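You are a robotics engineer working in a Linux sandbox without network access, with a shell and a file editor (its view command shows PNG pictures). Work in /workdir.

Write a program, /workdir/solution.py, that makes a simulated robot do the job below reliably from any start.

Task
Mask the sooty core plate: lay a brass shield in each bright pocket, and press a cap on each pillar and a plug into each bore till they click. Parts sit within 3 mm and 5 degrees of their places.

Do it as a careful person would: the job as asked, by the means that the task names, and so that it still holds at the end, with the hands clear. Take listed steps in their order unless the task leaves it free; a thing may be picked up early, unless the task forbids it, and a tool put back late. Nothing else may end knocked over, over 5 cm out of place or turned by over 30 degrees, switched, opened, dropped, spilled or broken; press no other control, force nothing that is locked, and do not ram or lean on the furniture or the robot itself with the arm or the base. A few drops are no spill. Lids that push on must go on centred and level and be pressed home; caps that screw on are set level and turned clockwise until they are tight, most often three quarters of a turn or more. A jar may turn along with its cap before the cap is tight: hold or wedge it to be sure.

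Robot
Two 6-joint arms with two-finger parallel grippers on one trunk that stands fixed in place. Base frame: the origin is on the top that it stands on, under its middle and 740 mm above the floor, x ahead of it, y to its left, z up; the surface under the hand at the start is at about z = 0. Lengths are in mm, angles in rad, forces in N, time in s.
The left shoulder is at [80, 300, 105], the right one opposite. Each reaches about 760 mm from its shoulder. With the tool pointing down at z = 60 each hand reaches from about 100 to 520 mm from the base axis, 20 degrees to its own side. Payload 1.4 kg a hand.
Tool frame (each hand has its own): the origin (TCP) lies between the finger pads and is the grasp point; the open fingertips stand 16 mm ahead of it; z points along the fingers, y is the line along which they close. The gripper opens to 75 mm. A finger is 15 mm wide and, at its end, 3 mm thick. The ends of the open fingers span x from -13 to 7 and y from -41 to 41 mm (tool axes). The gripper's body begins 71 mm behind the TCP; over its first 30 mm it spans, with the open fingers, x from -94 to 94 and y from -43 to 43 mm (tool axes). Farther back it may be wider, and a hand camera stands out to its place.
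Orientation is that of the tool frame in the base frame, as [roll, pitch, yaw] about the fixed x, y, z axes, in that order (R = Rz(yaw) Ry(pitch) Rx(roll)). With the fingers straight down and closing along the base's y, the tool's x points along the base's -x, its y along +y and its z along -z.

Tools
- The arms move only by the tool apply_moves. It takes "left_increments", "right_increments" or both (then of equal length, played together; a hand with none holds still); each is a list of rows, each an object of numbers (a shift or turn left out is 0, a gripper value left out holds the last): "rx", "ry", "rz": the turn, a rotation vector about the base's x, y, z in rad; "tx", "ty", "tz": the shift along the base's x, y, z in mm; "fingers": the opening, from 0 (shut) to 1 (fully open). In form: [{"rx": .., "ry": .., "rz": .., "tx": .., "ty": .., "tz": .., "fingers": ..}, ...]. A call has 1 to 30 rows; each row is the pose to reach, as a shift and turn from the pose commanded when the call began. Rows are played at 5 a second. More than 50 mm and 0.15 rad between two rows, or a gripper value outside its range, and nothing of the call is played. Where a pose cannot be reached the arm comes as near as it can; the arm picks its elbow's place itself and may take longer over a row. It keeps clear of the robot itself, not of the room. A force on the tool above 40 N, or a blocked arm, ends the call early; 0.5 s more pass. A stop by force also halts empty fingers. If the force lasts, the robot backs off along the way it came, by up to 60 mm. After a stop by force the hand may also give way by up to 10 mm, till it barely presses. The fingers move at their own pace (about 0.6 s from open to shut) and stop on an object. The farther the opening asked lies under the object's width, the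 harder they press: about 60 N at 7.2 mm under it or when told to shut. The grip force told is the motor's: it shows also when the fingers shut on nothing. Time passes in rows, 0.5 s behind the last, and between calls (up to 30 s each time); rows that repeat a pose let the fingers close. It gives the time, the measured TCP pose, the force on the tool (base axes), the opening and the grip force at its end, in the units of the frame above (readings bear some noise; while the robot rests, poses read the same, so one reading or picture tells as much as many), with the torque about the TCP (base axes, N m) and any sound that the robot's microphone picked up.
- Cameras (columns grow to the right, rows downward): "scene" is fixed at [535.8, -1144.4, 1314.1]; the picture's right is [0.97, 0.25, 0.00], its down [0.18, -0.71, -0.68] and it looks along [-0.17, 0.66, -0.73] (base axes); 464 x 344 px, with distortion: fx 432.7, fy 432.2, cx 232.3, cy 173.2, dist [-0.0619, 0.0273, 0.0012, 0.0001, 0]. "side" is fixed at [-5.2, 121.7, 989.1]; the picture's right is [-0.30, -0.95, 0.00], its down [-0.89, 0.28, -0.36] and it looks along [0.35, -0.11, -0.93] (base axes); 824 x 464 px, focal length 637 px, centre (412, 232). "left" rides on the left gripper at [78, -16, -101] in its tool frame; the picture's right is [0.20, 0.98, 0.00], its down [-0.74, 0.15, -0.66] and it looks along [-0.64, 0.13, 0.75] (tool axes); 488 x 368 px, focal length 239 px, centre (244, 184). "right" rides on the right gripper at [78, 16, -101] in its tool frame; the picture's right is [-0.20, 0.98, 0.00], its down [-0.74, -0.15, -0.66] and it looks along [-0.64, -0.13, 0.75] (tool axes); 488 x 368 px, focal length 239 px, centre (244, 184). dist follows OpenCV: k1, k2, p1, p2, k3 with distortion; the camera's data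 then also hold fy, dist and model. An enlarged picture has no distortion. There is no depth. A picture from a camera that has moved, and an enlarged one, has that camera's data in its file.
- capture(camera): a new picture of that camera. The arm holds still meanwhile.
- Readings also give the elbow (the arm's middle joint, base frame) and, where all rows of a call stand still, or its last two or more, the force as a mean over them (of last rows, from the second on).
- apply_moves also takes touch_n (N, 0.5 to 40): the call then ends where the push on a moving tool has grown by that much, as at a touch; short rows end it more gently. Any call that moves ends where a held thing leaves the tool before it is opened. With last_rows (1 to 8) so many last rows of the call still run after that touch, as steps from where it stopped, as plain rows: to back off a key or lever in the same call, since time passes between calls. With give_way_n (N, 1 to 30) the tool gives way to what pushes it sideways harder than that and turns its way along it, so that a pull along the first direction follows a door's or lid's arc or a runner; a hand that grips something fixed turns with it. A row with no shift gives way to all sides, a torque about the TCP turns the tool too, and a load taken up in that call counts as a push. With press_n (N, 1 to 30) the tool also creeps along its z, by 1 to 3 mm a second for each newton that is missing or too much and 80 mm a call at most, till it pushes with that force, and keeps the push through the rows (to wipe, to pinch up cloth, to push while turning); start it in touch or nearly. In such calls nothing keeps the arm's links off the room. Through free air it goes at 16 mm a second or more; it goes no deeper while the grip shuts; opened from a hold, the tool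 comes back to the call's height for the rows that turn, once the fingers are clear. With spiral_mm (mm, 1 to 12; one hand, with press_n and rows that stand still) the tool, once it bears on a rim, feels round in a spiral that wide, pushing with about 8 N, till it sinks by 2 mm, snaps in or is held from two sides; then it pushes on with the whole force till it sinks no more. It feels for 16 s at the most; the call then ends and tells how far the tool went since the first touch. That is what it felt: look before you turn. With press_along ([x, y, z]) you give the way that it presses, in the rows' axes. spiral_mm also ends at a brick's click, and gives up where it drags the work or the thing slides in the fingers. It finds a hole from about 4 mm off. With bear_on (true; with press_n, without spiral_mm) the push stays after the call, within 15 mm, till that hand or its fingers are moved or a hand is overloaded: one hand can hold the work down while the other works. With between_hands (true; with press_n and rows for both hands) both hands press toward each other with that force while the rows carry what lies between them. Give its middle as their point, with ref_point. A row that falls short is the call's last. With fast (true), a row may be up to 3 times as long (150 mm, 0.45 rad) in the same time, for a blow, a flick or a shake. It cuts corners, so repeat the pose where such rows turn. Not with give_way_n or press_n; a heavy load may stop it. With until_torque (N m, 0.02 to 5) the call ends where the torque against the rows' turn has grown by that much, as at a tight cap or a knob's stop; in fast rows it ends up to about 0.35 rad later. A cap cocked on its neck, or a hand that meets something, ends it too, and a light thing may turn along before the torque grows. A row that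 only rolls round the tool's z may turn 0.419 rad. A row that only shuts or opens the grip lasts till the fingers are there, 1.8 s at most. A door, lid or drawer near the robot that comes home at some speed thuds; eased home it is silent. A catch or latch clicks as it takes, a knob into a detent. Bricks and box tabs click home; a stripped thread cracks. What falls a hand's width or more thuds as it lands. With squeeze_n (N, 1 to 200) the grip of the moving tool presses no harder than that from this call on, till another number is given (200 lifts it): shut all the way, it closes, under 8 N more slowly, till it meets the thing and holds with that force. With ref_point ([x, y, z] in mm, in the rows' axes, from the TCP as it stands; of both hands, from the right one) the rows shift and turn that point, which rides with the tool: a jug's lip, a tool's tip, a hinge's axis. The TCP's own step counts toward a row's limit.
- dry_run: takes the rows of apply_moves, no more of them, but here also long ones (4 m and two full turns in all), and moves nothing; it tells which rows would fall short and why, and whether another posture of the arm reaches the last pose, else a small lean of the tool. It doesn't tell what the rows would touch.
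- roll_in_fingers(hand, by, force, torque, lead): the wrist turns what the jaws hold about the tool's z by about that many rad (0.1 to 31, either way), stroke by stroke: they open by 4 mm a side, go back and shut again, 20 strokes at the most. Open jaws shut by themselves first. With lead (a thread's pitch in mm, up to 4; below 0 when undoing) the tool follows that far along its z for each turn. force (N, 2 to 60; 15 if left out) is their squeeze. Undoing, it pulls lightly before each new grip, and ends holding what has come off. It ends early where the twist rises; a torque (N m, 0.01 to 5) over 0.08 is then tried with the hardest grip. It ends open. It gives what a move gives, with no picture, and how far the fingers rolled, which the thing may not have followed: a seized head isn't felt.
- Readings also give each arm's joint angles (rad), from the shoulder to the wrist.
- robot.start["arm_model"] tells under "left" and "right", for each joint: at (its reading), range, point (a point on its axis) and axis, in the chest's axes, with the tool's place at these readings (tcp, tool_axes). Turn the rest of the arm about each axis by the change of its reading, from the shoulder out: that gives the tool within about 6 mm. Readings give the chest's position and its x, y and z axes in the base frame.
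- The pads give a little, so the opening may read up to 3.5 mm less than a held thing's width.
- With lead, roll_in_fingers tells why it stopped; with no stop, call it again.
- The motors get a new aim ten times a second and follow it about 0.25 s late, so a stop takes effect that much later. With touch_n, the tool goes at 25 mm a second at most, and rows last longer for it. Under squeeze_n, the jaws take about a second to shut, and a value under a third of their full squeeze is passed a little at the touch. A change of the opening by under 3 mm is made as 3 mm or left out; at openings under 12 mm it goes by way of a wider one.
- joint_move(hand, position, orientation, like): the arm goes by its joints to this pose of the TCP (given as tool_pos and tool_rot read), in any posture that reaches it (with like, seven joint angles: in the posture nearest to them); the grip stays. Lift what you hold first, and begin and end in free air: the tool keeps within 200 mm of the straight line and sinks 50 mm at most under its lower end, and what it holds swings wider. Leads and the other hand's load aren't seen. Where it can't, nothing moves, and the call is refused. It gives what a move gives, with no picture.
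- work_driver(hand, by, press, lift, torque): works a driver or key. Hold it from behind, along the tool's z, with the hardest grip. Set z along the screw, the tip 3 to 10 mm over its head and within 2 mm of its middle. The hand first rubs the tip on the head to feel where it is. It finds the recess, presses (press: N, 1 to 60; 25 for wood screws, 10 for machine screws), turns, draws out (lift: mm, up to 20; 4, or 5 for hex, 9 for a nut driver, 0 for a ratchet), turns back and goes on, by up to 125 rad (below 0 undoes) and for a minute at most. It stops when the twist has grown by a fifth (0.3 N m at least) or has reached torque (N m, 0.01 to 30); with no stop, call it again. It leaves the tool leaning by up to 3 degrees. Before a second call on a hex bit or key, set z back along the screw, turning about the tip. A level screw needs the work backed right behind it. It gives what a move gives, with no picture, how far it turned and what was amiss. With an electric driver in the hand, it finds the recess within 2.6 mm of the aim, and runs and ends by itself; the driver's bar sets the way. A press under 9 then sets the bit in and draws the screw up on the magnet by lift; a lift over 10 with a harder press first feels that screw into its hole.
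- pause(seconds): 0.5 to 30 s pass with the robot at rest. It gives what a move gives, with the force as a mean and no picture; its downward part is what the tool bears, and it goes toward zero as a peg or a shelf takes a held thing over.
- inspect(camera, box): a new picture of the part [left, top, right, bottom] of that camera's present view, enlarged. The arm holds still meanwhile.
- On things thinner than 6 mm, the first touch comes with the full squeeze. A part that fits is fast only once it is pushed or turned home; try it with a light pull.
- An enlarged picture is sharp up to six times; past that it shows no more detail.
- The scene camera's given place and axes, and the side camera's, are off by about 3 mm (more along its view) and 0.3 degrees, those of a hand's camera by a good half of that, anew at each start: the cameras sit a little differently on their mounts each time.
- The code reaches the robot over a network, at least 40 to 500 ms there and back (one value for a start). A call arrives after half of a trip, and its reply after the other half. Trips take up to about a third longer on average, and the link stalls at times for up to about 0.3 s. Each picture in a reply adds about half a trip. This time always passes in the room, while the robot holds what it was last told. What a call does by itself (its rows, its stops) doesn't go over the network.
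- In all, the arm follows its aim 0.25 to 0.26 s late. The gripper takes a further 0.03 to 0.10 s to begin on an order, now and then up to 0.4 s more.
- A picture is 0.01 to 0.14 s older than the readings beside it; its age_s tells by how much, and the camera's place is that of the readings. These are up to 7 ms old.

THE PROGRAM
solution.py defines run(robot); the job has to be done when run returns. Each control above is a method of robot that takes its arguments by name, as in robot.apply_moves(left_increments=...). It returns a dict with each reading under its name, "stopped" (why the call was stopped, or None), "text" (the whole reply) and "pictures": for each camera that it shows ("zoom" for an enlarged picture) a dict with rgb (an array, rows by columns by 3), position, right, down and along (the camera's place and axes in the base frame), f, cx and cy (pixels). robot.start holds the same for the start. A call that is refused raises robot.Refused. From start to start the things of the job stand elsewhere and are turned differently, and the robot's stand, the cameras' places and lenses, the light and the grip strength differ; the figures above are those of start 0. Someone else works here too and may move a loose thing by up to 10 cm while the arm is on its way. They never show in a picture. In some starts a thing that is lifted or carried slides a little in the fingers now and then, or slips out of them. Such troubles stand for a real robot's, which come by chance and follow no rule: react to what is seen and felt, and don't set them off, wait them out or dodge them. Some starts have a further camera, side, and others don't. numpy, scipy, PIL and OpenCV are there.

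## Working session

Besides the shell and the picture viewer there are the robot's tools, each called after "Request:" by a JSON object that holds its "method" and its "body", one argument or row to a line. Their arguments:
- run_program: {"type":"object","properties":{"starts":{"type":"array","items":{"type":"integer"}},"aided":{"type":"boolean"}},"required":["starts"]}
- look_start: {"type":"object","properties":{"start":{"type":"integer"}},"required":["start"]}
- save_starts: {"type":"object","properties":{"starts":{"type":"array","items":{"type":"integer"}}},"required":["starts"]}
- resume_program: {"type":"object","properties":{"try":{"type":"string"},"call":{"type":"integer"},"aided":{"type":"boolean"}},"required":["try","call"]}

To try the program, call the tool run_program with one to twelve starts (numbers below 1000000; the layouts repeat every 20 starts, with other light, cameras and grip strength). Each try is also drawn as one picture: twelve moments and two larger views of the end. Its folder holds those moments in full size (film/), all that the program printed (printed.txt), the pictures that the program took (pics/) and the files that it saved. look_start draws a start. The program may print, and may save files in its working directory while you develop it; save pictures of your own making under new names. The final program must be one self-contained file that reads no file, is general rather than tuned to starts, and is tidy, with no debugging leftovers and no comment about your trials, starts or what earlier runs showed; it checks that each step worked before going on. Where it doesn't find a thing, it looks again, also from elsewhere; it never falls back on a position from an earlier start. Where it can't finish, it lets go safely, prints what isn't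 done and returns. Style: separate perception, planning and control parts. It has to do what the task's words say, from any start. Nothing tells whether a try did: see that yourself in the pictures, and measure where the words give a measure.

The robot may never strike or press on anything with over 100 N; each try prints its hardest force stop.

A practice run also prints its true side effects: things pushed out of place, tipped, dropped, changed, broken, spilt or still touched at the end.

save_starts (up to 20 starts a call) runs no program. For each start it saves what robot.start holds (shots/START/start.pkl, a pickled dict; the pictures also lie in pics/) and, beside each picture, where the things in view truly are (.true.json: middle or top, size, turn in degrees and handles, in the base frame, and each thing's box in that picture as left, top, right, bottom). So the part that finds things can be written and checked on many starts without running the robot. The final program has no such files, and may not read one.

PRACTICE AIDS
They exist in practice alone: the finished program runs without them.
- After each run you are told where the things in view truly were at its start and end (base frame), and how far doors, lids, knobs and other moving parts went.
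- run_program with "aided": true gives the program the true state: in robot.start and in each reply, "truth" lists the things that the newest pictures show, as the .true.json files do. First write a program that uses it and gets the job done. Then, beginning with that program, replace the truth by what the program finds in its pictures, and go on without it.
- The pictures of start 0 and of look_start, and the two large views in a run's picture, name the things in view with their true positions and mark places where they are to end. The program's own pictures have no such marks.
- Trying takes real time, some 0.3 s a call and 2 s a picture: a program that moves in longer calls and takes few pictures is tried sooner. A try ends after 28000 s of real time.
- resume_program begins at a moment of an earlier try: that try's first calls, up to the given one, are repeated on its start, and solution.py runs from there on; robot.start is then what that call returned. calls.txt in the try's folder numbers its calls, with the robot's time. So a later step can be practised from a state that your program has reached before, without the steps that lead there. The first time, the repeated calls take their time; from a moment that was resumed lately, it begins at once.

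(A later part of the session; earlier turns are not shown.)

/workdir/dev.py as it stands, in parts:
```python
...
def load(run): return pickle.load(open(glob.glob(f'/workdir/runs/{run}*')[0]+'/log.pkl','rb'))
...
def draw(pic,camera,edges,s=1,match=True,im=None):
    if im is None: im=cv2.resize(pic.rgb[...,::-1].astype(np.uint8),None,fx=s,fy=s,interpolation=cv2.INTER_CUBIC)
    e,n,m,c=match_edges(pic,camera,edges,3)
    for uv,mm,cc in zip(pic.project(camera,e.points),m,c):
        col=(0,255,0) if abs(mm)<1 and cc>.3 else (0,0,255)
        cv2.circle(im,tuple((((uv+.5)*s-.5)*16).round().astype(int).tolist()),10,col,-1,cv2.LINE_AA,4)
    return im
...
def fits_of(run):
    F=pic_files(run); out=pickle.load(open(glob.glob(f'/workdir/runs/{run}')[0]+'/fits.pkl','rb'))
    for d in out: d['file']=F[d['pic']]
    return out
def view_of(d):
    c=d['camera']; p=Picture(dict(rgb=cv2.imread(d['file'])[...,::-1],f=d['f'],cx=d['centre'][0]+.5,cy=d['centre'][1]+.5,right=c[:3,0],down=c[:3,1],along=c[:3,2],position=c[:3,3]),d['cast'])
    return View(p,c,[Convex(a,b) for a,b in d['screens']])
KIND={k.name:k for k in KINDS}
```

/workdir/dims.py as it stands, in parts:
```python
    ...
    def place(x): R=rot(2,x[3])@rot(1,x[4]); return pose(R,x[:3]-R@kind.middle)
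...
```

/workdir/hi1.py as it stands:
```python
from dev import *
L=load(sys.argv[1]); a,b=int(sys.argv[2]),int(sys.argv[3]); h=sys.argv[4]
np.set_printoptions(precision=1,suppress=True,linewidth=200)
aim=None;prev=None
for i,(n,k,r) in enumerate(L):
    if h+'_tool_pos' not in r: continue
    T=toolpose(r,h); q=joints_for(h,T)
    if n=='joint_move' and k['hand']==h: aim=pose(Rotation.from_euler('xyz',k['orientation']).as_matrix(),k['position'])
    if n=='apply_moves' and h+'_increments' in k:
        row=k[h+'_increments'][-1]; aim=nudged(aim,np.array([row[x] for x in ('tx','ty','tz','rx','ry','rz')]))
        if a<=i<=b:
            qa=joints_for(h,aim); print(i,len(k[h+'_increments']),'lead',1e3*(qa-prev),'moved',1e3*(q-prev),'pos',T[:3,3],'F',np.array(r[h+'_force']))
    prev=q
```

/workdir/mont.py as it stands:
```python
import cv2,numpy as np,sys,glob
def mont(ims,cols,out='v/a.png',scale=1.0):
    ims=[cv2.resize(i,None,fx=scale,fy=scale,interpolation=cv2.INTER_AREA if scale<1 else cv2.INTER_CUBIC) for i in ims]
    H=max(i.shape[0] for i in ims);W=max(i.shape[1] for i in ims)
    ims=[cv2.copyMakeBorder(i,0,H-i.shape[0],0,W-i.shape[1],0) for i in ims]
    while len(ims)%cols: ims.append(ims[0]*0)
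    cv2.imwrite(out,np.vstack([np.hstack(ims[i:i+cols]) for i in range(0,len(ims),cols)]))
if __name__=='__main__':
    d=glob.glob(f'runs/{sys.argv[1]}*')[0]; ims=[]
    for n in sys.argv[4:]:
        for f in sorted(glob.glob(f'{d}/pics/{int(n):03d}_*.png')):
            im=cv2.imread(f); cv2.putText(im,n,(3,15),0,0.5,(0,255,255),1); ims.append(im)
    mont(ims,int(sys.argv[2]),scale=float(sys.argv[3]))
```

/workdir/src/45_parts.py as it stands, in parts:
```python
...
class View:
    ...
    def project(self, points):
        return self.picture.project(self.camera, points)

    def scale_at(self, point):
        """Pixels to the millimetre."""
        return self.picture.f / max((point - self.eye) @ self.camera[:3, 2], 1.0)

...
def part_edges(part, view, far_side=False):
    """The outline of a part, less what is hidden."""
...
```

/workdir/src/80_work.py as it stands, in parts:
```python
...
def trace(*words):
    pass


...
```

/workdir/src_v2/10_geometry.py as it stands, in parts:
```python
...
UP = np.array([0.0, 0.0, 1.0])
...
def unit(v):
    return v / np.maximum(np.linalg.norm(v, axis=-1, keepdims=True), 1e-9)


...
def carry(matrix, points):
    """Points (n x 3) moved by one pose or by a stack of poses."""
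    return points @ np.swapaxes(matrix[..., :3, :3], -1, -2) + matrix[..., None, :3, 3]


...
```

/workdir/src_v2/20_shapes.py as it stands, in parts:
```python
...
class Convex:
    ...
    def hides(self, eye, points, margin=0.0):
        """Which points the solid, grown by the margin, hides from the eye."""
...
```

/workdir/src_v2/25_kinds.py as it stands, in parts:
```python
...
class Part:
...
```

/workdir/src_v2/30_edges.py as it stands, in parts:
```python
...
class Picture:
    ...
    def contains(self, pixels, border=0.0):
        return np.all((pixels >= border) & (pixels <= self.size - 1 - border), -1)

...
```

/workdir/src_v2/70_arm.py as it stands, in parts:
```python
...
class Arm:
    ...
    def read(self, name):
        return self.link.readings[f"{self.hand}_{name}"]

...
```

```bash
cd /workdir; grep -A1 "identify small" runs/013_start4/trace.txt | cut -c1-140; python - <<'E'
from dev import *
ims=[]
for d in fits_of('013_start4'):
    if 452<d['call']<495:
        v=view_of(d); p=Part(KIND[d['kind']],d['found'])
        im=cv2.resize(draw(v.picture,v.camera,part_edges(p,v),1),(488,368),interpolation=cv2.INTER_AREA); cv2.putText(im,str(d['call']),(4,16),0,.6,(0,255,255),2); ims.append(im)
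mont(ims,3)
E
```

```text
[11 p9 t4] identify small plug [ -67.46 -288.05   28.17] 84.85 True
[11 p9 t4]   fit 0.49 0.92
[12 p10 t4] identify small plug [  45.01 -148.04   19.94] 91.08 True
[12 p10 t4]   fit 0.81 0.94
--
[375 p167 t451] identify small plug [ -69.74 -275.06   37.24] 170.68 True
[375 p167 t451]   fit 0.54 0.95
```

View /workdir/v/a.png

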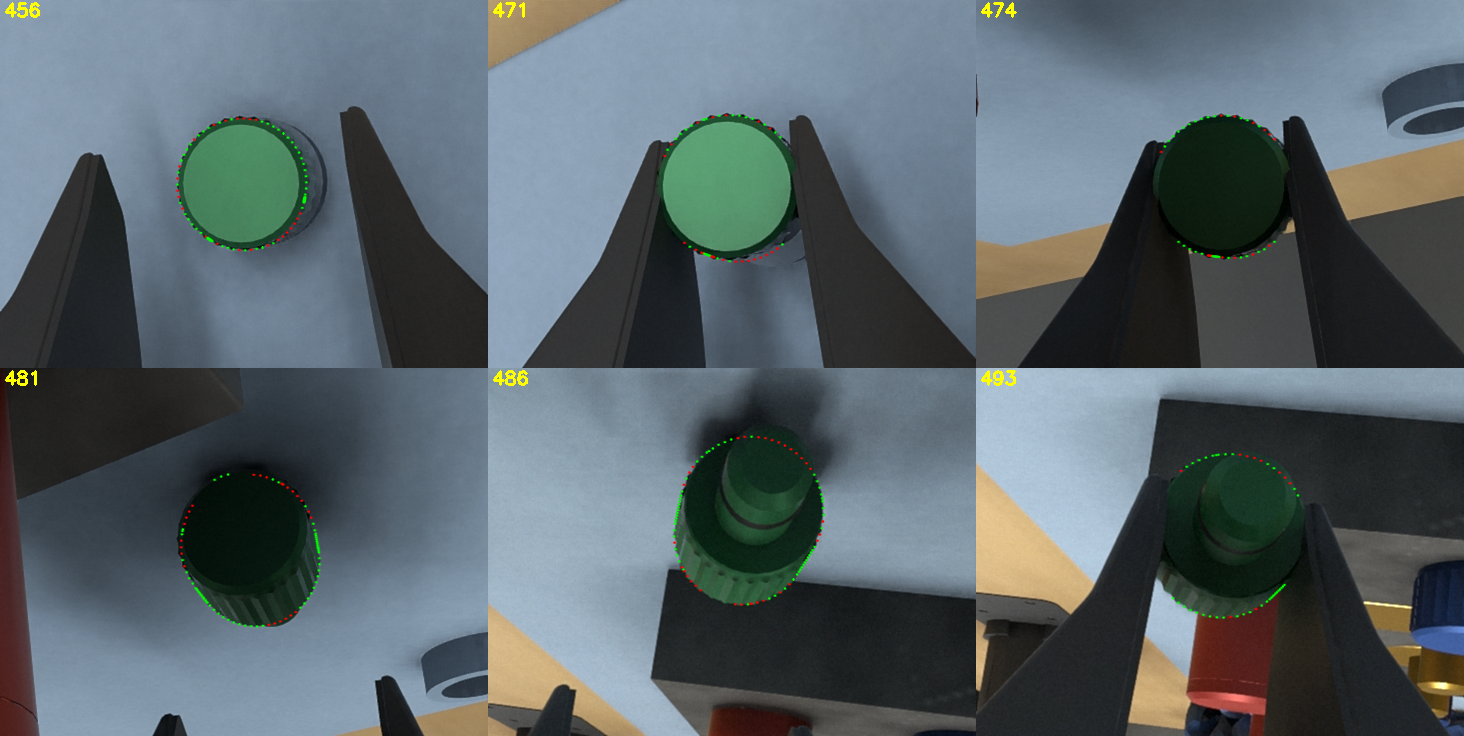

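```bash
cd /workdir; python - <<'E'
import json,glob
for s in range(20):
    f=glob.glob(f'shots/{s}/**/*.true.json',recursive=True)
    seen={}
    for g in f:
        t=json.load(open(g)); t=t if isinstance(t,list) else t.get('things',t)
        for x in t:
            if 'plug' in x['name'] or 'cap' in x['name']: seen[tuple(x['centre'])]=(x['name'].replace(' bore','').replace(' pillar',''),x['tilt'],x['centre'][2])
    print(s,sorted((n[0]+n[-3:],t,int(z)) for n,t,z in seen.values()))
E
```

```text
0 [('llug', 0, 27), ('llug', 0, 27), ('pcap', 90, 24), ('pcap', 90, 24), ('pcap', 90, 24), ('slug', 90, 22), ('slug', 90, 22), ('wcap', 0, 29)]
1 [('llug', 0, 27), ('llug', 0, 27), ('pcap', 90, 24), ('pcap', 90, 24), ('pcap', 114, 17), ('slug', 90, 22), ('slug', 90, 22), ('wcap', 0, 29)]
2 [('llug', 0, 27), ('llug', 0, 27), ('pcap', 90, 24), ('pcap', 90, 24), ('pcap', 90, 24), ('slug', 90, 22), ('slug', 90, 22), ('wcap', 0, 29)]
3 [('llug', 0, 27), ('llug', 0, 27), ('pcap', 90, 24), ('pcap', 90, 24), ('pcap', 90, 24), ('slug', 90, 22), ('slug', 90, 22), ('wcap', 90, 15)]
4 [('llug', 0, 27), ('llug', 0, 27), ('pcap', 90, 24), ('pcap', 90, 24), ('pcap', 90, 24), ('slug', 0, 27), ('slug', 90, 22), ('wcap', 0, 29)]
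5 [('llug', 0, 27), ('llug', 0, 27), ('pcap', 90, 24), ('pcap', 90, 24), ('pcap', 90, 24), ('slug', 90, 22), ('slug', 90, 22), ('wcap', 0, 29)]
6 [('llug', 0, 27), ('llug', 0, 27), ('pcap', 90, 24), ('pcap', 90, 24), ('pcap', 90, 24), ('slug', 90, 22), ('slug', 108, 14), ('wcap', 0, 29)]
7 [('llug', 0, 27), ('llug', 0, 27), ('pcap', 90, 24), ('pcap', 90, 24), ('pcap', 90, 24), ('slug', 90, 22), ('slug', 90, 22), ('wcap', 0, 29)]
8 [('llug', 0, 27), ('llug', 0, 27), ('pcap', 90, 24), ('pcap', 90, 24), ('pcap', 90, 24), ('slug', 90, 10), ('slug', 90, 22), ('wcap', 90, 15)]
9 [('llug', 0, 27), ('llug', 0, 27), ('pcap', 90, 24), ('pcap', 90, 24), ('pcap', 90, 24), ('slug', 90, 22), ('slug', 90, 22), ('wcap', 0, 29)]
10 [('llug', 0, 27), ('llug', 0, 27), ('pcap', 90, 24), ('pcap', 90, 24), ('pcap', 90, 24), ('slug', 90, 22), ('slug', 90, 22), ('wcap', 90, 15)]
11 [('llug', 0, 27), ('llug', 0, 27), ('pcap', 90, 24), ('pcap', 90, 24), ('pcap', 90, 24), ('slug', 90, 22), ('slug', 90, 22), ('wcap', 90, 15)]
12 [('llug', 0, 27), ('llug', 0, 27), ('pcap', 90, 24), ('pcap', 90, 24), ('pcap', 90, 24), ('slug', 90, 22), ('slug', 90, 22), ('wcap', 0, 29)]
13 [('llug', 0, 27), ('llug', 0, 27), ('pcap', 90, 24), ('pcap', 90, 24), ('pcap', 90, 24), ('slug', 90, 22), ('slug', 90, 22), ('wcap', 89, 15)]
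14 [('llug', 0, 27), ('llug', 0, 27), ('pcap', 90, 24), ('pcap', 90, 24), ('pcap', 90, 24), ('slug', 90, 22), ('slug', 90, 22), ('wcap', 0, 29)]
15 [('llug', 0, 27), ('llug', 0, 27), ('pcap', 90, 24), ('pcap', 90, 24), ('pcap', 90, 24), ('slug', 90, 22), ('slug', 90, 22), ('wcap', 0, 29)]
16 [('llug', 0, 27), ('llug', 0, 27), ('pcap', 0, 29), ('pcap', 90, 24), ('pcap', 90, 24), ('slug', 90, 22), ('slug', 90, 22), ('wcap', 0, 29)]
17 [('llug', 0, 27), ('llug', 0, 27), ('pcap', 90, 24), ('pcap', 90, 24), ('pcap', 115, 17), ('slug', 90, 22), ('slug', 90, 22), ('wcap', 0, 29)]
18 [('llug', 0, 27), ('llug', 0, 27), ('pcap', 90, 24), ('pcap', 90, 24), ('pcap', 180, 17), ('slug', 90, 22), ('slug', 90, 22), ('wcap', 90, 15)]
19 [('llug', 0, 27), ('llug', 0, 27), ('pcap', 90, 24), ('pcap', 90, 24), ('pcap', 90, 24), ('slug', 90, 22), ('slug', 90, 22), ('wcap', 0, 29)]
```

```bash
cd /workdir; cat > pl1.py <<'E'
from dev import *
def rough(part,view):
    kind=part.kind
    facing=unit(view.eye-part.grip)@part.place[:3,2]
    end=kind.height if facing>0 else 14.0
    sq=abs(unit(view.eye-carry(part.place,UP[None]*end)[0])@part.place[:3,2])
    grid=np.stack(np.meshgrid(*2*[np.linspace(-1,1,21)]),-1).reshape(-1,2); grid=grid[np.linalg.norm(grid,axis=1)<=1]*0.7*kind.grip_radius
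    pts=carry(part.place,np.column_stack([grid,np.full(len(grid),end)]))
    seen=view.picture.contains(view.project(pts))
    for s in view.screens: seen&=~s.hides(view.eye,pts,1.0)
    if seen.mean()<.6: return None
    light=cv2.GaussianBlur(view.picture.rgb.max(2),(0,0),0.3*view.scale_at(pts[0]))
    px=view.project(pts[seen]).astype(np.float32)
    val=np.log(cv2.remap(light,px[None,:,0],px[None,:,1],cv2.INTER_LINEAR)[0]+6)
    A=np.column_stack([grid[seen],np.ones(seen.sum())])
    res=val-A@np.linalg.lstsq(A,val,rcond=None)[0]
    return facing,sq,res.std(),np.diff(np.percentile(res,[10,90]))[0],np.exp(val.mean())-6
rows=[]
for run in sorted(glob.glob('runs/01[23]_*')):
  run=os.path.basename(run)
  for d in fits_of(run):
    if 'plug' not in d['kind'] or d['share']<.4: continue
    v=view_of(d); r=rough(Part(KIND[d['kind']],d['found']),v)
    if r and r[1]>.2: rows.append((*r,run,d['call'],d['pic'],d['who'],d['kind']))
pickle.dump(rows,open('x/pl1.pkl','wb'))
for name,sel,key in (('top',lambda r:r[0]>0,lambda r:-r[3]),('foot',lambda r:r[0]<0,lambda r:r[3])):
    R=sorted(filter(sel,rows),key=key); print(name,len(R),np.percentile([r[3] for r in R],[5,25,50,75,95]))
    for r in R[:20 if name=='top' else 12]: print('  %.2f %.2f sd %.3f rng %.3f lum %.0f'%r[:5],*r[5:])
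E
python pl1.py
```

```text
top 233 [0.025 0.061 0.106 0.168 0.273]
  0.96 0.96 sd 0.408 rng 1.062 lum 83 013_start4 498 209 see_load small plug
  0.98 0.98 sd 0.368 rng 0.946 lum 99 013_start4 509 214 find_again small plug
  0.87 0.86 sd 0.321 rng 0.803 lum 40 013_start4 534 224 find_again small plug
  0.87 0.86 sd 0.324 rng 0.802 lum 47 013_start4 554 227 find_again small plug
  0.91 0.90 sd 0.252 rng 0.723 lum 51 013_start4 486 204 find_again small plug
  0.88 0.87 sd 0.288 rng 0.669 lum 56 013_start4 528 220 find_again small plug
  0.87 0.86 sd 0.276 rng 0.664 lum 58 013_start4 512 216 find_again small plug
  0.95 0.95 sd 0.147 rng 0.368 lum 42 013_start4 493 206 see_load small plug
  0.69 0.67 sd 0.139 rng 0.355 lum 42 012_start2 650 253 see_load large plug
  0.92 0.92 sd 0.112 rng 0.304 lum 64 012_start1 785 319 find_again small plug
  0.91 0.90 sd 0.111 rng 0.301 lum 57 012_start1 769 316 find_again small plug
  0.81 0.79 sd 0.105 rng 0.275 lum 68 013_start4 340 153 see_load large plug
  0.81 0.80 sd 0.107 rng 0.272 lum 71 013_start4 344 156 see_load large plug
  0.81 0.79 sd 0.114 rng 0.258 lum 35 012_start0 395 166 see_load large plug
  0.76 0.74 sd 0.094 rng 0.253 lum 63 013_start1 320 152 see_load large plug
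  0.80 0.79 sd 0.090 rng 0.239 lum 57 013_start5 383 168 see_load large plug
  0.92 0.91 sd 0.092 rng 0.233 lum 56 012_start3 1359 474 find_again small plug
  0.81 0.80 sd 0.086 rng 0.228 lum 45 013_start6 364 167 see_load large plug
  0.80 0.79 sd 0.085 rng 0.227 lum 68 012_start1 363 164 see_load large plug
  0.80 0.79 sd 0.086 rng 0.226 lum 68 012_start1 367 167 see_load large plug
foot 35 [0.039 0.434 0.499 0.559 0.662]
  -0.98 0.97 sd 0.007 rng 0.019 lum 155 013_start4 471 198 see_load small plug
  -0.99 0.99 sd 0.010 rng 0.026 lum 137 013_start4 456 196 find_again small plug
  -0.98 0.98 sd 0.017 rng 0.045 lum 31 013_start4 474 200 see_load small plug
  -0.96 0.95 sd 0.034 rng 0.054 lum 20 013_start4 481 202 find_again small plug
  -0.53 0.49 sd 0.162 rng 0.351 lum 50 012_start0 491 202 see_load small plug
  -0.39 0.34 sd 0.134 rng 0.356 lum 60 012_start3 629 241 see_load small plug
  -0.46 0.40 sd 0.134 rng 0.361 lum 61 013_start3 1132 319 see_load small plug
  -0.53 0.48 sd 0.159 rng 0.371 lum 51 012_start0 495 204 see_load small plug
  -0.46 0.42 sd 0.172 rng 0.432 lum 65 012_start2 675 263 find_again small plug
  -0.54 0.50 sd 0.202 rng 0.437 lum 44 013_start4 401 176 find_again small plug
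  -0.56 0.52 sd 0.183 rng 0.454 lum 48 012_start2 685 267 see_load small plug
  -0.41 0.37 sd 0.176 rng 0.471 lum 57 012_start0 482 200 find_again small plug
```

```bash
cd /workdir; python hi1.py 013_start3 484 516 left | cut -c1-170; python hi1.py 013_start3 1040 1074 left | cut -c1-170 | tail -22; for r in runs/013*; do echo $r $(grep -c "at grasp False" $r/trace.txt) $(grep -c "at grasp True" $r/trace.txt); done
```

```text
485 3 lead [-16.8 -13.6 -37.   78.7   6.8 -53.4] moved [-2.7  0.5 -1.2 -9.4  4.1 -5.9] pos [428.5  66.8  94.5] F [ 0.1 -1.   0.3]
486 1 lead [-12.7 -19.3  -5.1  57.7  -8.6 -27.6] moved [ -0.1  -2.2  23.1 -26.3  -3.3  10.3] pos [426.1  67.2  91.1] F [ 3.  -1.1 -1.2]
487 1 lead [-15.  -25.5 -23.9  71.1   2.8 -28.9] moved [-0.7  0.9 -2.8  4.9  1.6 -2. ] pos [426.4  67.5  91. ] F [ 2.2  0.9 -1.2]
488 1 lead [-15.2 -29.1 -24.2  71.8  -8.7 -30.7] moved [ -0.1 -11.   10.5 -14.6   0.6   8.3] pos [426.   67.7  93.1] F [ 5.1  0.7 -1.1]
489 1 lead [-14.3 -25.5 -23.7  68.3   4.  -10.2] moved [  0.1  -8.   14.3 -23.5   2.   35.3] pos [426.8  67.9  93.3] F [ 6.1  1.2 -0.8]
490 1 lead [-13.3 -25.5 -23.5  69.5   6.6 -38.1] moved [-0.8  3.  -0.  -0.6  0.7 -5.7] pos [426.8  68.2  92.1] F [4.6 0.  0.2]
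491 1 lead [-13.2 -28.1 -23.5  69.6   7.7 -34.8] moved [ 0.  -1.   0.2  0.3  0.1 -0.5] pos [426.7  68.2  92.4] F [ 2.8 -0.2 -0.9]
492 1 lead [-13.2 -27.4 -23.5  69.1   8.8 -34.2] moved [ 0.  -0.2 -0.1  0.4  0.   0. ] pos [426.7  68.2  92.5] F [ 1.6  0.4 -2.1]
496 1 lead [ -3.3 -30.2 -23.5  70.7  16.  -32. ] moved [  3.4  -8.2  10.1 -15.4  10.3  12.4] pos [426.4  67.5  92.2] F [ 0.9  0.2 -0.1]
497 1 lead [ -3.4 -28.7 -23.2  70.3  10.1 -30.4] moved [  3.1  -9.5  12.2 -17.5  10.8  16.2] pos [426.1  67.   91.9] F [ 1.6  0.2 -0.2]
498 1 lead [-12.1 -24.  -23.2  67.9 -22.4 -32.6] moved [ -2.2  -2.7  10.  -17.7 -15.1   8.7] pos [425.5  67.3  93.6] F [ 3.1  0.4 -0.9]
499 1 lead [-12.1 -24.2 -22.9  66.7   7.4 -30.5] moved [ -2.6  -1.2   9.1 -17.5   4.3   5.6] pos [426.3  68.5  92. ] F [ 0.2  0.3 -0.7]
500 1 lead [ -3.5 -29.6 -22.5  69.6  10.3 -11.2] moved [  1.7  -2.6   9.6 -20.2   6.4  26. ] pos [427.3  68.2  90.7] F [ 5.5  0.  -0.3]
501 2 lead [ -3.5 -31.8 -22.5  74.2   6.3 -34.9] moved [  3.4  -6.4  14.8 -20.7   2.    9.8] pos [425.7  67.3  90.2] F [ 1.2  0.  -0.7]
502 2 lead [ -3.6 -33.9 -22.2  70.8  10.5 -27.3] moved [  3.   -4.6   7.8 -28.2   6.4  16.1] pos [427.3  66.3  90.8] F [ 2.3  0.3 -1.3]
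506 1 lead [ -3.6   0.3  -8.9  66.3   5.2 -33.4] moved [  1.4   0.5  10.6 -27.3  -3.9   4.8] pos [427.1  65.6  90.2] F [0.7 2.  3.5]
507 2 lead [ -3.7 -27.9  -6.3  71.4  14.1 -10.2] moved [-0.1 -2.1  1.6 -2.1  0.8  3.6] pos [427.2  65.7  90.6] F [ 3.3  0.5 -0.1]
508 2 lead [ -3.7 -26.5  -2.   70.9  13.2 -15.2] moved [-0.4 -1.1  2.1 -0.3 -0.4 -4.1] pos [426.6  65.9  90.5] F [3.3 0.  0. ]
509 2 lead [ -3.7 -25.3  -1.4  71.   13.2  -9.4] moved [-0.5 -0.6  0.2  1.  -0.2 -0.9] pos [426.5  66.1  90.6] F [3.8 0.  0.6]
510 2 lead [ -3.7 -24.3  -2.   70.7  12.8  -7.9] moved [-0.5 -1.1  0.7 -0.   2.4  1.1] pos [426.7  66.4  90.5] F [3.4 0.1 0.1]
511 2 lead [ -3.6   0.3 -21.1  84.5  10.2 -30.9] moved [ 0.9  0.9  1.  -3.2 -1.9  1.6] pos [426.5  66.   90.4] F [0.7 0.8 1.5]
512 2 lead [ -3.7 -24.7  -2.   70.9  12.7  -9.3] moved [-0.3 -0.7 -1.6  5.8  1.2 -4.2] pos [426.3  66.2  90.5] F [1.4 0.2 0.4]
513 2 lead [ -3.6   0.3 -21.1  84.   11.2 -29.5] moved [  1.1   0.3   6.3 -17.6  -4.1   5.5] pos [426.2  65.6  90.5] F [3.6 1.4 1.3]
514 2 lead [ -3.7 -26.8  -1.8  74.2  16.7 -10.5] moved [-0.6 -1.7  2.7 -1.3 -0.1 -2.4] pos [425.7  65.9  90.5] F [2.8 0.5 0.8]
515 2 lead [ -3.7 -22.4 -21.2  85.2  16.   -8.1] moved [ 0.1 -1.4  0.9  0.2  2.6  3.5] pos [425.8  66.   90.4] F [ 0.2 -0.5 -0.3]
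516 2 lead [ -3.5  -0.1 -21.2  36.5 -10.2 -15.5] moved [  0.2   9.3  -4.7 -23.7  -9.2  -4. ] pos [428.3  64.9  91.2] F [-0.2  1.   0.6]
1045 2 lead [ -0.6   5.2 -25.   29.1   3.7  -1.3] moved [ 4.1  6.5 -6.7  7.5 -5.2  2.1] pos [308.5 185.6  43.7] F [-1.   1.3  0.7]
1046 5 lead [  -5.9  -35.6 -136.1  171.8    3.5   -5.4] moved [  -5.5  -12.6 -104.2  131.    -4.1   -2.5] pos [309.8 186.1  73.3] F [ 1.5 -1.2 -1. ]
1049 30 lead [  342.7   396.8  -601.9   173.9  -108.2 -1546.8] moved [  346.4   427.2  -638.1   193.   -109.6 -1532.5] pos [377.4  62.8  81.7] F [-2.1  1.4 -0.4]
1050 1 lead [ -3.6 -30.4  36.2 -19.1   1.4 -14.4] moved [ 0.8 -1.8  4.8 -3.1  0.   0.8] pos [376.9  62.8  81.2] F [ 1.2 -0.3  0.2]
1054 4 lead [-11.9 -39.9  68.2 -56.1  -7.9 -21.9] moved [ -5.4   2.4  43.1 -47.1  -6.   -5.5] pos [378.3  63.3  69.2] F [ 1.7 -1.  -0.4]
1055 1 lead [  1.5 -29.8   8.3  13.   23.2  -7.3] moved [ 6.1 -0.3  1.3  6.8 16.7  0.3] pos [377.1  64.8  69.5] F [-2.5  1.  -1.2]
1056 1 lead [  1.5 -31.2   5.4  13.   -3.2  -8.8] moved [ 3.2  0.2 -2.5  6.5 -3.1 -2.2] pos [375.4  64.   70.1] F [ 0.   0.5 -1.1]
1057 1 lead [ -9.3 -31.2   0.5  13.1  -9.5  -8.6] moved [-2.1  1.  -1.5  1.9 -1.2  1.7] pos [375.6  64.6  70.1] F [-1.6  0.9 -1.6]
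1058 1 lead [-11.4 -31.   -0.4  13.1 -13.  -11.1] moved [-3.1 -0.7 -0.1  1.7 -7.  -0.5] pos [375.3  64.9  70.3] F [ 1.3 -0.7 -1.2]
1059 1 lead [ -9.5 -27.9 -14.4  13.5   9.5   8.5] moved [  0.6   1.4 -16.2   7.2   7.7  10.3] pos [377.3  64.3  73.8] F [-1.5  1.8 -1.4]
1060 1 lead [-11.1  -3.4   9.2   1.6 -12.4 -13.3] moved [ 0.7 14.6 -4.5  4.5 -7.5 -2.5] pos [376.1  63.4  69.3] F [-5.9  4.  -1.9]
1061 1 lead [ -9.7 -36.2   4.4  13.2   9.5 -13.6] moved [-2.8 -1.9 -6.  12.3  5.5 -0.8] pos [376.3  65.9  71.8] F [-4.9  3.7 -1.9]
1065 2 lead [-11.1  -3.8  27.5 -27.4 -10.4 -14. ] moved [ 1.7 12.2 -3.2 -2.5 -4.9 -0.9] pos [376.2  64.1  67.8] F [-0.2 -1.7  4.2]
1066 2 lead [ -9.7 -32.5  19.9 -18.5   9.5 -12.2] moved [-0.2  1.5 -1.4  0.2  2.2  1.9] pos [376.6  64.3  67.6] F [ 0.3  0.  -0.1]
1067 2 lead [ -9.  -33.3  20.3 -18.    9.5 -12.2] moved [-0.2 -0.5 -3.7  0.3  4.5 -1.8] pos [377.9  64.4  68.7] F [ 0.7 -1.3  0.4]
1068 1 lead [-11.   -3.7  16.1 -11.1 -11.4 -11.1] moved [-0.2  1.9  1.8 -2.4 -4.8 -0.5] pos [377.5  63.8  67.4] F [-5.4  2.4  1.4]
1069 2 lead [-11.3 -34.5  21.6 -15.5  -8.9 -12.2] moved [ -0.7   0.  -10.3  -2.6  -5.1  -0.2] pos [379.6  61.3  69.5] F [ 2.7 -3.3  0.8]
1070 2 lead [-11.1 -32.7  29.  -10.7   9.5 -11.7] moved [-1.5  0.7 -2.   1.5  3.6  0.6] pos [380.4  62.2  69.8] F [ 2.4 -2.4  1.3]
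1071 2 lead [ -8.7 -32.5  29.8 -11.    9.5 -11.1] moved [ 0.6 -1.1  7.1 -6.4  2.8  0.7] pos [380.4  62.5  68.5] F [-2.3  0.2 -0.9]
1072 1 lead [-10.2  -3.6  17.   13.   -8.7   1. ] moved [ 0.9  2.7 -1.7  4.4 -4.3  1.4] pos [379.1  62.1  67.9] F [ 0.4 -2.5  2.4]
1073 2 lead [ -9.2 -35.5  26.7 -10.3   9.5 -12. ] moved [-0.4  0.2 -2.  -2.3 -0.5 -1.2] pos [380.   61.5  68.2] F [ 1.6 -2.3  0. ]
1074 2 lead [ -9.3 -35.6  28.4  -8.4   9.5 -11.6] moved [-0.4  0.2 -4.1  1.7  0.4 -0.2] pos [380.6  61.3  69.1] F [-0.5  0.9 -0.1]
runs/013_start1 1 11
runs/013_start3 9 10
runs/013_start4 1 12
runs/013_start5 0 14
runs/013_start6 0 12
```

```bash
cd /workdir; python - <<'E'
import re,numpy as np,glob
np.set_printoptions(precision=0,suppress=True,linewidth=200)
for run in sorted(glob.glob('runs/01[23]*')):
  for h in ('left','right'):
    R=[(int(m[0]),np.array(m[1].split(),float)) for m in re.findall(r'\[(\d+) [^\]]*\] travel '+h+r' \[([^\]]*)\]',open(run+'/trace.txt').read())]
    A=np.array([r[1] for r in R]); n=len(A)
    print(run[5:],h[0],n,*[np.median(A[a:b],0) for a,b in ((0,4),(4,n//3),(n//3,2*n//3),(2*n//3,n))])
E
```

```text
012_start0 l 24 [ 4. -0. -1. -1.  2.  4.] [-3.  3. -0.  2. -6.  2.] [-2.  3. -4.  2.  4. -2.] [-3.  9.  3. -3. -1. -1.]
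012_start0 r 29 [ 3.  3.  1. -1.  0.  0.] [ 0.  3.  3.  2. -0.  5.] [-0.  0. -0.  2.  1. -2.] [-1.  3.  1.  2. -1.  1.]
012_start1 l 38 [ 0.  3. -2.  1. -0. -2.] [-1.  5. -5.  5. -3.  2.] [ 1. -0.  1.  3.  3. -1.] [3. 0. 1. 2. 2. 1.]
012_start1 r 39 [ 0.  2. -0. -6. -0.  3.] [-0.  4. -1.  4. -1.  1.] [0. 1. 2. 2. 0. 1.] [-2.  2.  0. -0.  0. -1.]
012_start2 l 26 [ 1.  5. -0.  4. -0. -2.] [-3. -1.  0.  1. -1.  0.] [-1.  1. -1.  0.  2. -1.] [ 0.  3. -5.  3.  2. -3.]
012_start2 r 45 [-0.  2.  2. -1. -0. -2.] [ 1.  5.  1. -1. -0.  0.] [ 0. -1.  3.  1.  2.  2.] [ 4.  1.  1.  2. -2.  4.]
012_start3 l 56 [0. 4. 3. 0. 1. 1.] [ 0.  3. -2.  0. -2.  2.] [ 2. -1.  3. -1.  1.  1.] [ 4. -2.  2.  2.  1.  1.]
012_start3 r 39 [-1.  4. -3.  5.  0.  1.] [-1.  2. -1. -2. -6. -2.] [4. 1. 0. 3. 2. 4.] [11.  6.  4. -3.  7. 14.]
013_start1 l 28 [ 1.  4.  1.  1.  1. -0.] [-2.  4. -1.  0.  4.  4.] [-2.  2. -2. -0. -1. -1.] [ 2.  3. -3.  4.  1. -0.]
013_start1 r 22 [-0.  0.  3. -5.  0.  1.] [-0. -1. -0.  5. -7.  4.] [ 0.  2.  1. -3.  2.  2.] [-0.  1.  5. -1. -1.  1.]
013_start3 l 37 [-2.  2.  6. -2. -1.  1.] [ 2.  6. -1. -4.  3. -1.] [ 4. 17. -8. -6. -3.  5.] [  6.  16. -15.   3.  -7.   4.]
013_start3 r 30 [-1.  0.  2.  2.  0. -1.] [-2. -1. -3.  3. -4. -1.] [-1.  1. -3.  0. -0. -0.] [-3. -2.  0. -2. -1. -1.]
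013_start4 l 25 [ 0. -1.  4. -3.  1.  0.] [ -1.   3. -13.   7.  -1.  -1.] [ 1.  1. -3.  4. -3.  1.] [-1. -1.  2.  4. -1. -1.]
013_start4 r 30 [ 2.  1.  1. -0.  2.  2.] [0. 2. 1. 2. 0. 1.] [-2.  1. -2.  0.  1.  1.] [ 2.  0. -0.  4.  4.  2.]
013_start5 l 28 [1. 2. 0. 4. 1. 1.] [-1.  3.  7. -2. -1.  4.] [-2.  0.  0.  4.  1. -2.] [-2.  1.  5. -3.  1.  0.]
013_start5 r 28 [ 1.  2.  4.  0.  2. -1.] [-1.  3.  1.  0. -2.  1.] [-0.  1. -0.  2.  0. -2.] [ 1.  3. -1.  3.  2.  1.]
013_start6 l 28 [-2.  2.  1.  5. -1. -1.] [-2.  0. -1. -2. -1. -2.] [ 1.  2. -2. -0.  6.  3.] [ 2.  4. -2. -1.  1.  4.]
013_start6 r 27 [-0.  1.  4. -1. -1. -0.] [ 1. -0.  1.  1. -1. -2.] [-0. -1.  1.  1.  1. -1.] [-1.  2. -2.  1.  0. -1.]
```

```bash
cd /workdir; grep "travel left" runs/013_start3/trace.txt | sed 's/  */ /g' | head -30; grep -h "reply None" runs/013*/trace.txt | cut -d']' -f2- | sed 's/[0-9]\+/N/g' | sort | uniq -c | sort -rn | head; python - <<'E'
from dev import *
L=load('013_start3')
for i in (48,49,50,51): print(i,L[i][0],{k:(v if k[-10:]!='increments' else (len(v),{a:round(b,3) for a,b in v[-1].items()})) for k,v in L[i][1].items()}, L[i][2].get('left_tool_pos'),L[i][2].get('left_tool_rot'))
E
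```

```text
[13 p10 t10] travel left [ 2.29 -5.92 16.1 -6.53 1.39 3.54]
[18 p14 t16] travel left [-1.91 -0.2 7.5 -1.42 0.16 0.72]
[21 p16 t23] travel left [-2.7 3.33 4.91 4.62 -3.64 -4.49]
[24 p18 t27] travel left [-1.92 9.07 -4. -2.48 -1.34 0.62]
[40 p26 t59] travel left [ 1.83 6.86 -2.67 -0.36 -3.53 8.32]
[53 p32 t72] travel left [ 1.8 5.03 -0.82 8.24 -0.47 -3.12]
[66 p38 t90] travel left [ -3.26 3.54 13.03 -10.76 9.42 -7.6 ]
[95 p49 t114] travel left [ 3.97 2.39 0.69 -0.47 6.18 1.44]
[255 p115 t311] travel left [ -3.04 -1.34 8.53 -15.97 -19.54 -5.5 ]
[278 p119 t341] travel left [ 9.12 11.93 -1.47 -11.08 13.94 12.93]
[292 p123 t356] travel left [ 1.51 25.05 -6.74 -6.07 8.06 3.77]
[310 p127 t379] travel left [ -2.81 19.73 -7.32 -1.97 -11.82 -5.65]
[345 p139 t410] travel left [ 4.65 5.7 9.12 -20.1 -10.77 -4.54]
[348 p141 t412] travel left [ -5.1 1.79 18.03 -28.71 -12.66 -4.22]
[372 p148 t438] travel left [ 4.07 28.56 -7.93 -5.79 17.04 2.74]
[393 p155 t460] travel left [ -4.06 30.23 -17.23 2.8 -1.63 -4.25]
[425 p161 t491] travel left [ 4.96 28.33 -39.67 17.18 7.78 8.14]
[447 p165 t515] travel left [ -0.3 9.92 2.07 -18.99 -10.81 -2.8 ]
[462 p169 t534] travel left [ 14.37 17.15 -11.49 -0.93 16.75 16.28]
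[481 p173 t558] travel left [ 8.48 19.46 20.88 -63.61 -4.66 30.65]
[676 p209 t727] travel left [ 11.55 17.61 -19.28 7.49 13.19 14.14]
[685 p212 t742] travel left [ 1.81 8.01 6.46 -21.28 -15.29 1.99]
[706 p216 t767] travel left [ -1.79 22.92 -22.97 20.56 -11.75 14.3 ]
[740 p227 t799] travel left [ 8.26 12.81 -8.71 -6.16 17.34 17.16]
[763 p233 t828] travel left [ 10.34 13.86 -10.01 12.74 1.31 7.38]
[813 p251 t889] travel left [ 3.56 23.68 -20.88 3.3 -11.32 -0.86]
[834 p255 t908] travel left [ 3.54 12.72 -33.54 18.12 -7.82 9.81]
[1023 p291 t1067] travel left [ 2.44 21.85 -14.65 2.06 -10.57 2.47]
[1031 p294 t1076] travel left [ -0.14 20.54 -18.9 5.8 -12.9 2.7 ]
[1050 p298 t1097] travel left [ 5.84 21.26 -38.42 20.63 8.11 16.08]
     39    reply None heard: snap
48 apply_moves {'left_increments': (5, {'tx': 1.556, 'ty': -0.214, 'tz': 39.248, 'rx': -0.005, 'ry': -0.008, 'rz': -0.004})} [381.1, 207.3, 70.6] [-3.087, -0.215, 0.749]
49 apply_moves {'left_increments': (2, {'tx': 0.0, 'ty': 0.0, 'tz': 0.0, 'rx': 0.0, 'ry': 0.0, 'rz': 0.0})} [381.1, 207.4, 70.6] [-3.087, -0.215, 0.747]
50 apply_moves {'left_increments': (4, {'tx': 0.742, 'ty': 1.195, 'tz': 35.066, 'rx': -0.004, 'ry': -0.007, 'rz': -0.005})} [380.6, 208.3, 99.1] [-3.082, -0.215, 0.745]
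51 capture {'camera': 'left'} None None
```

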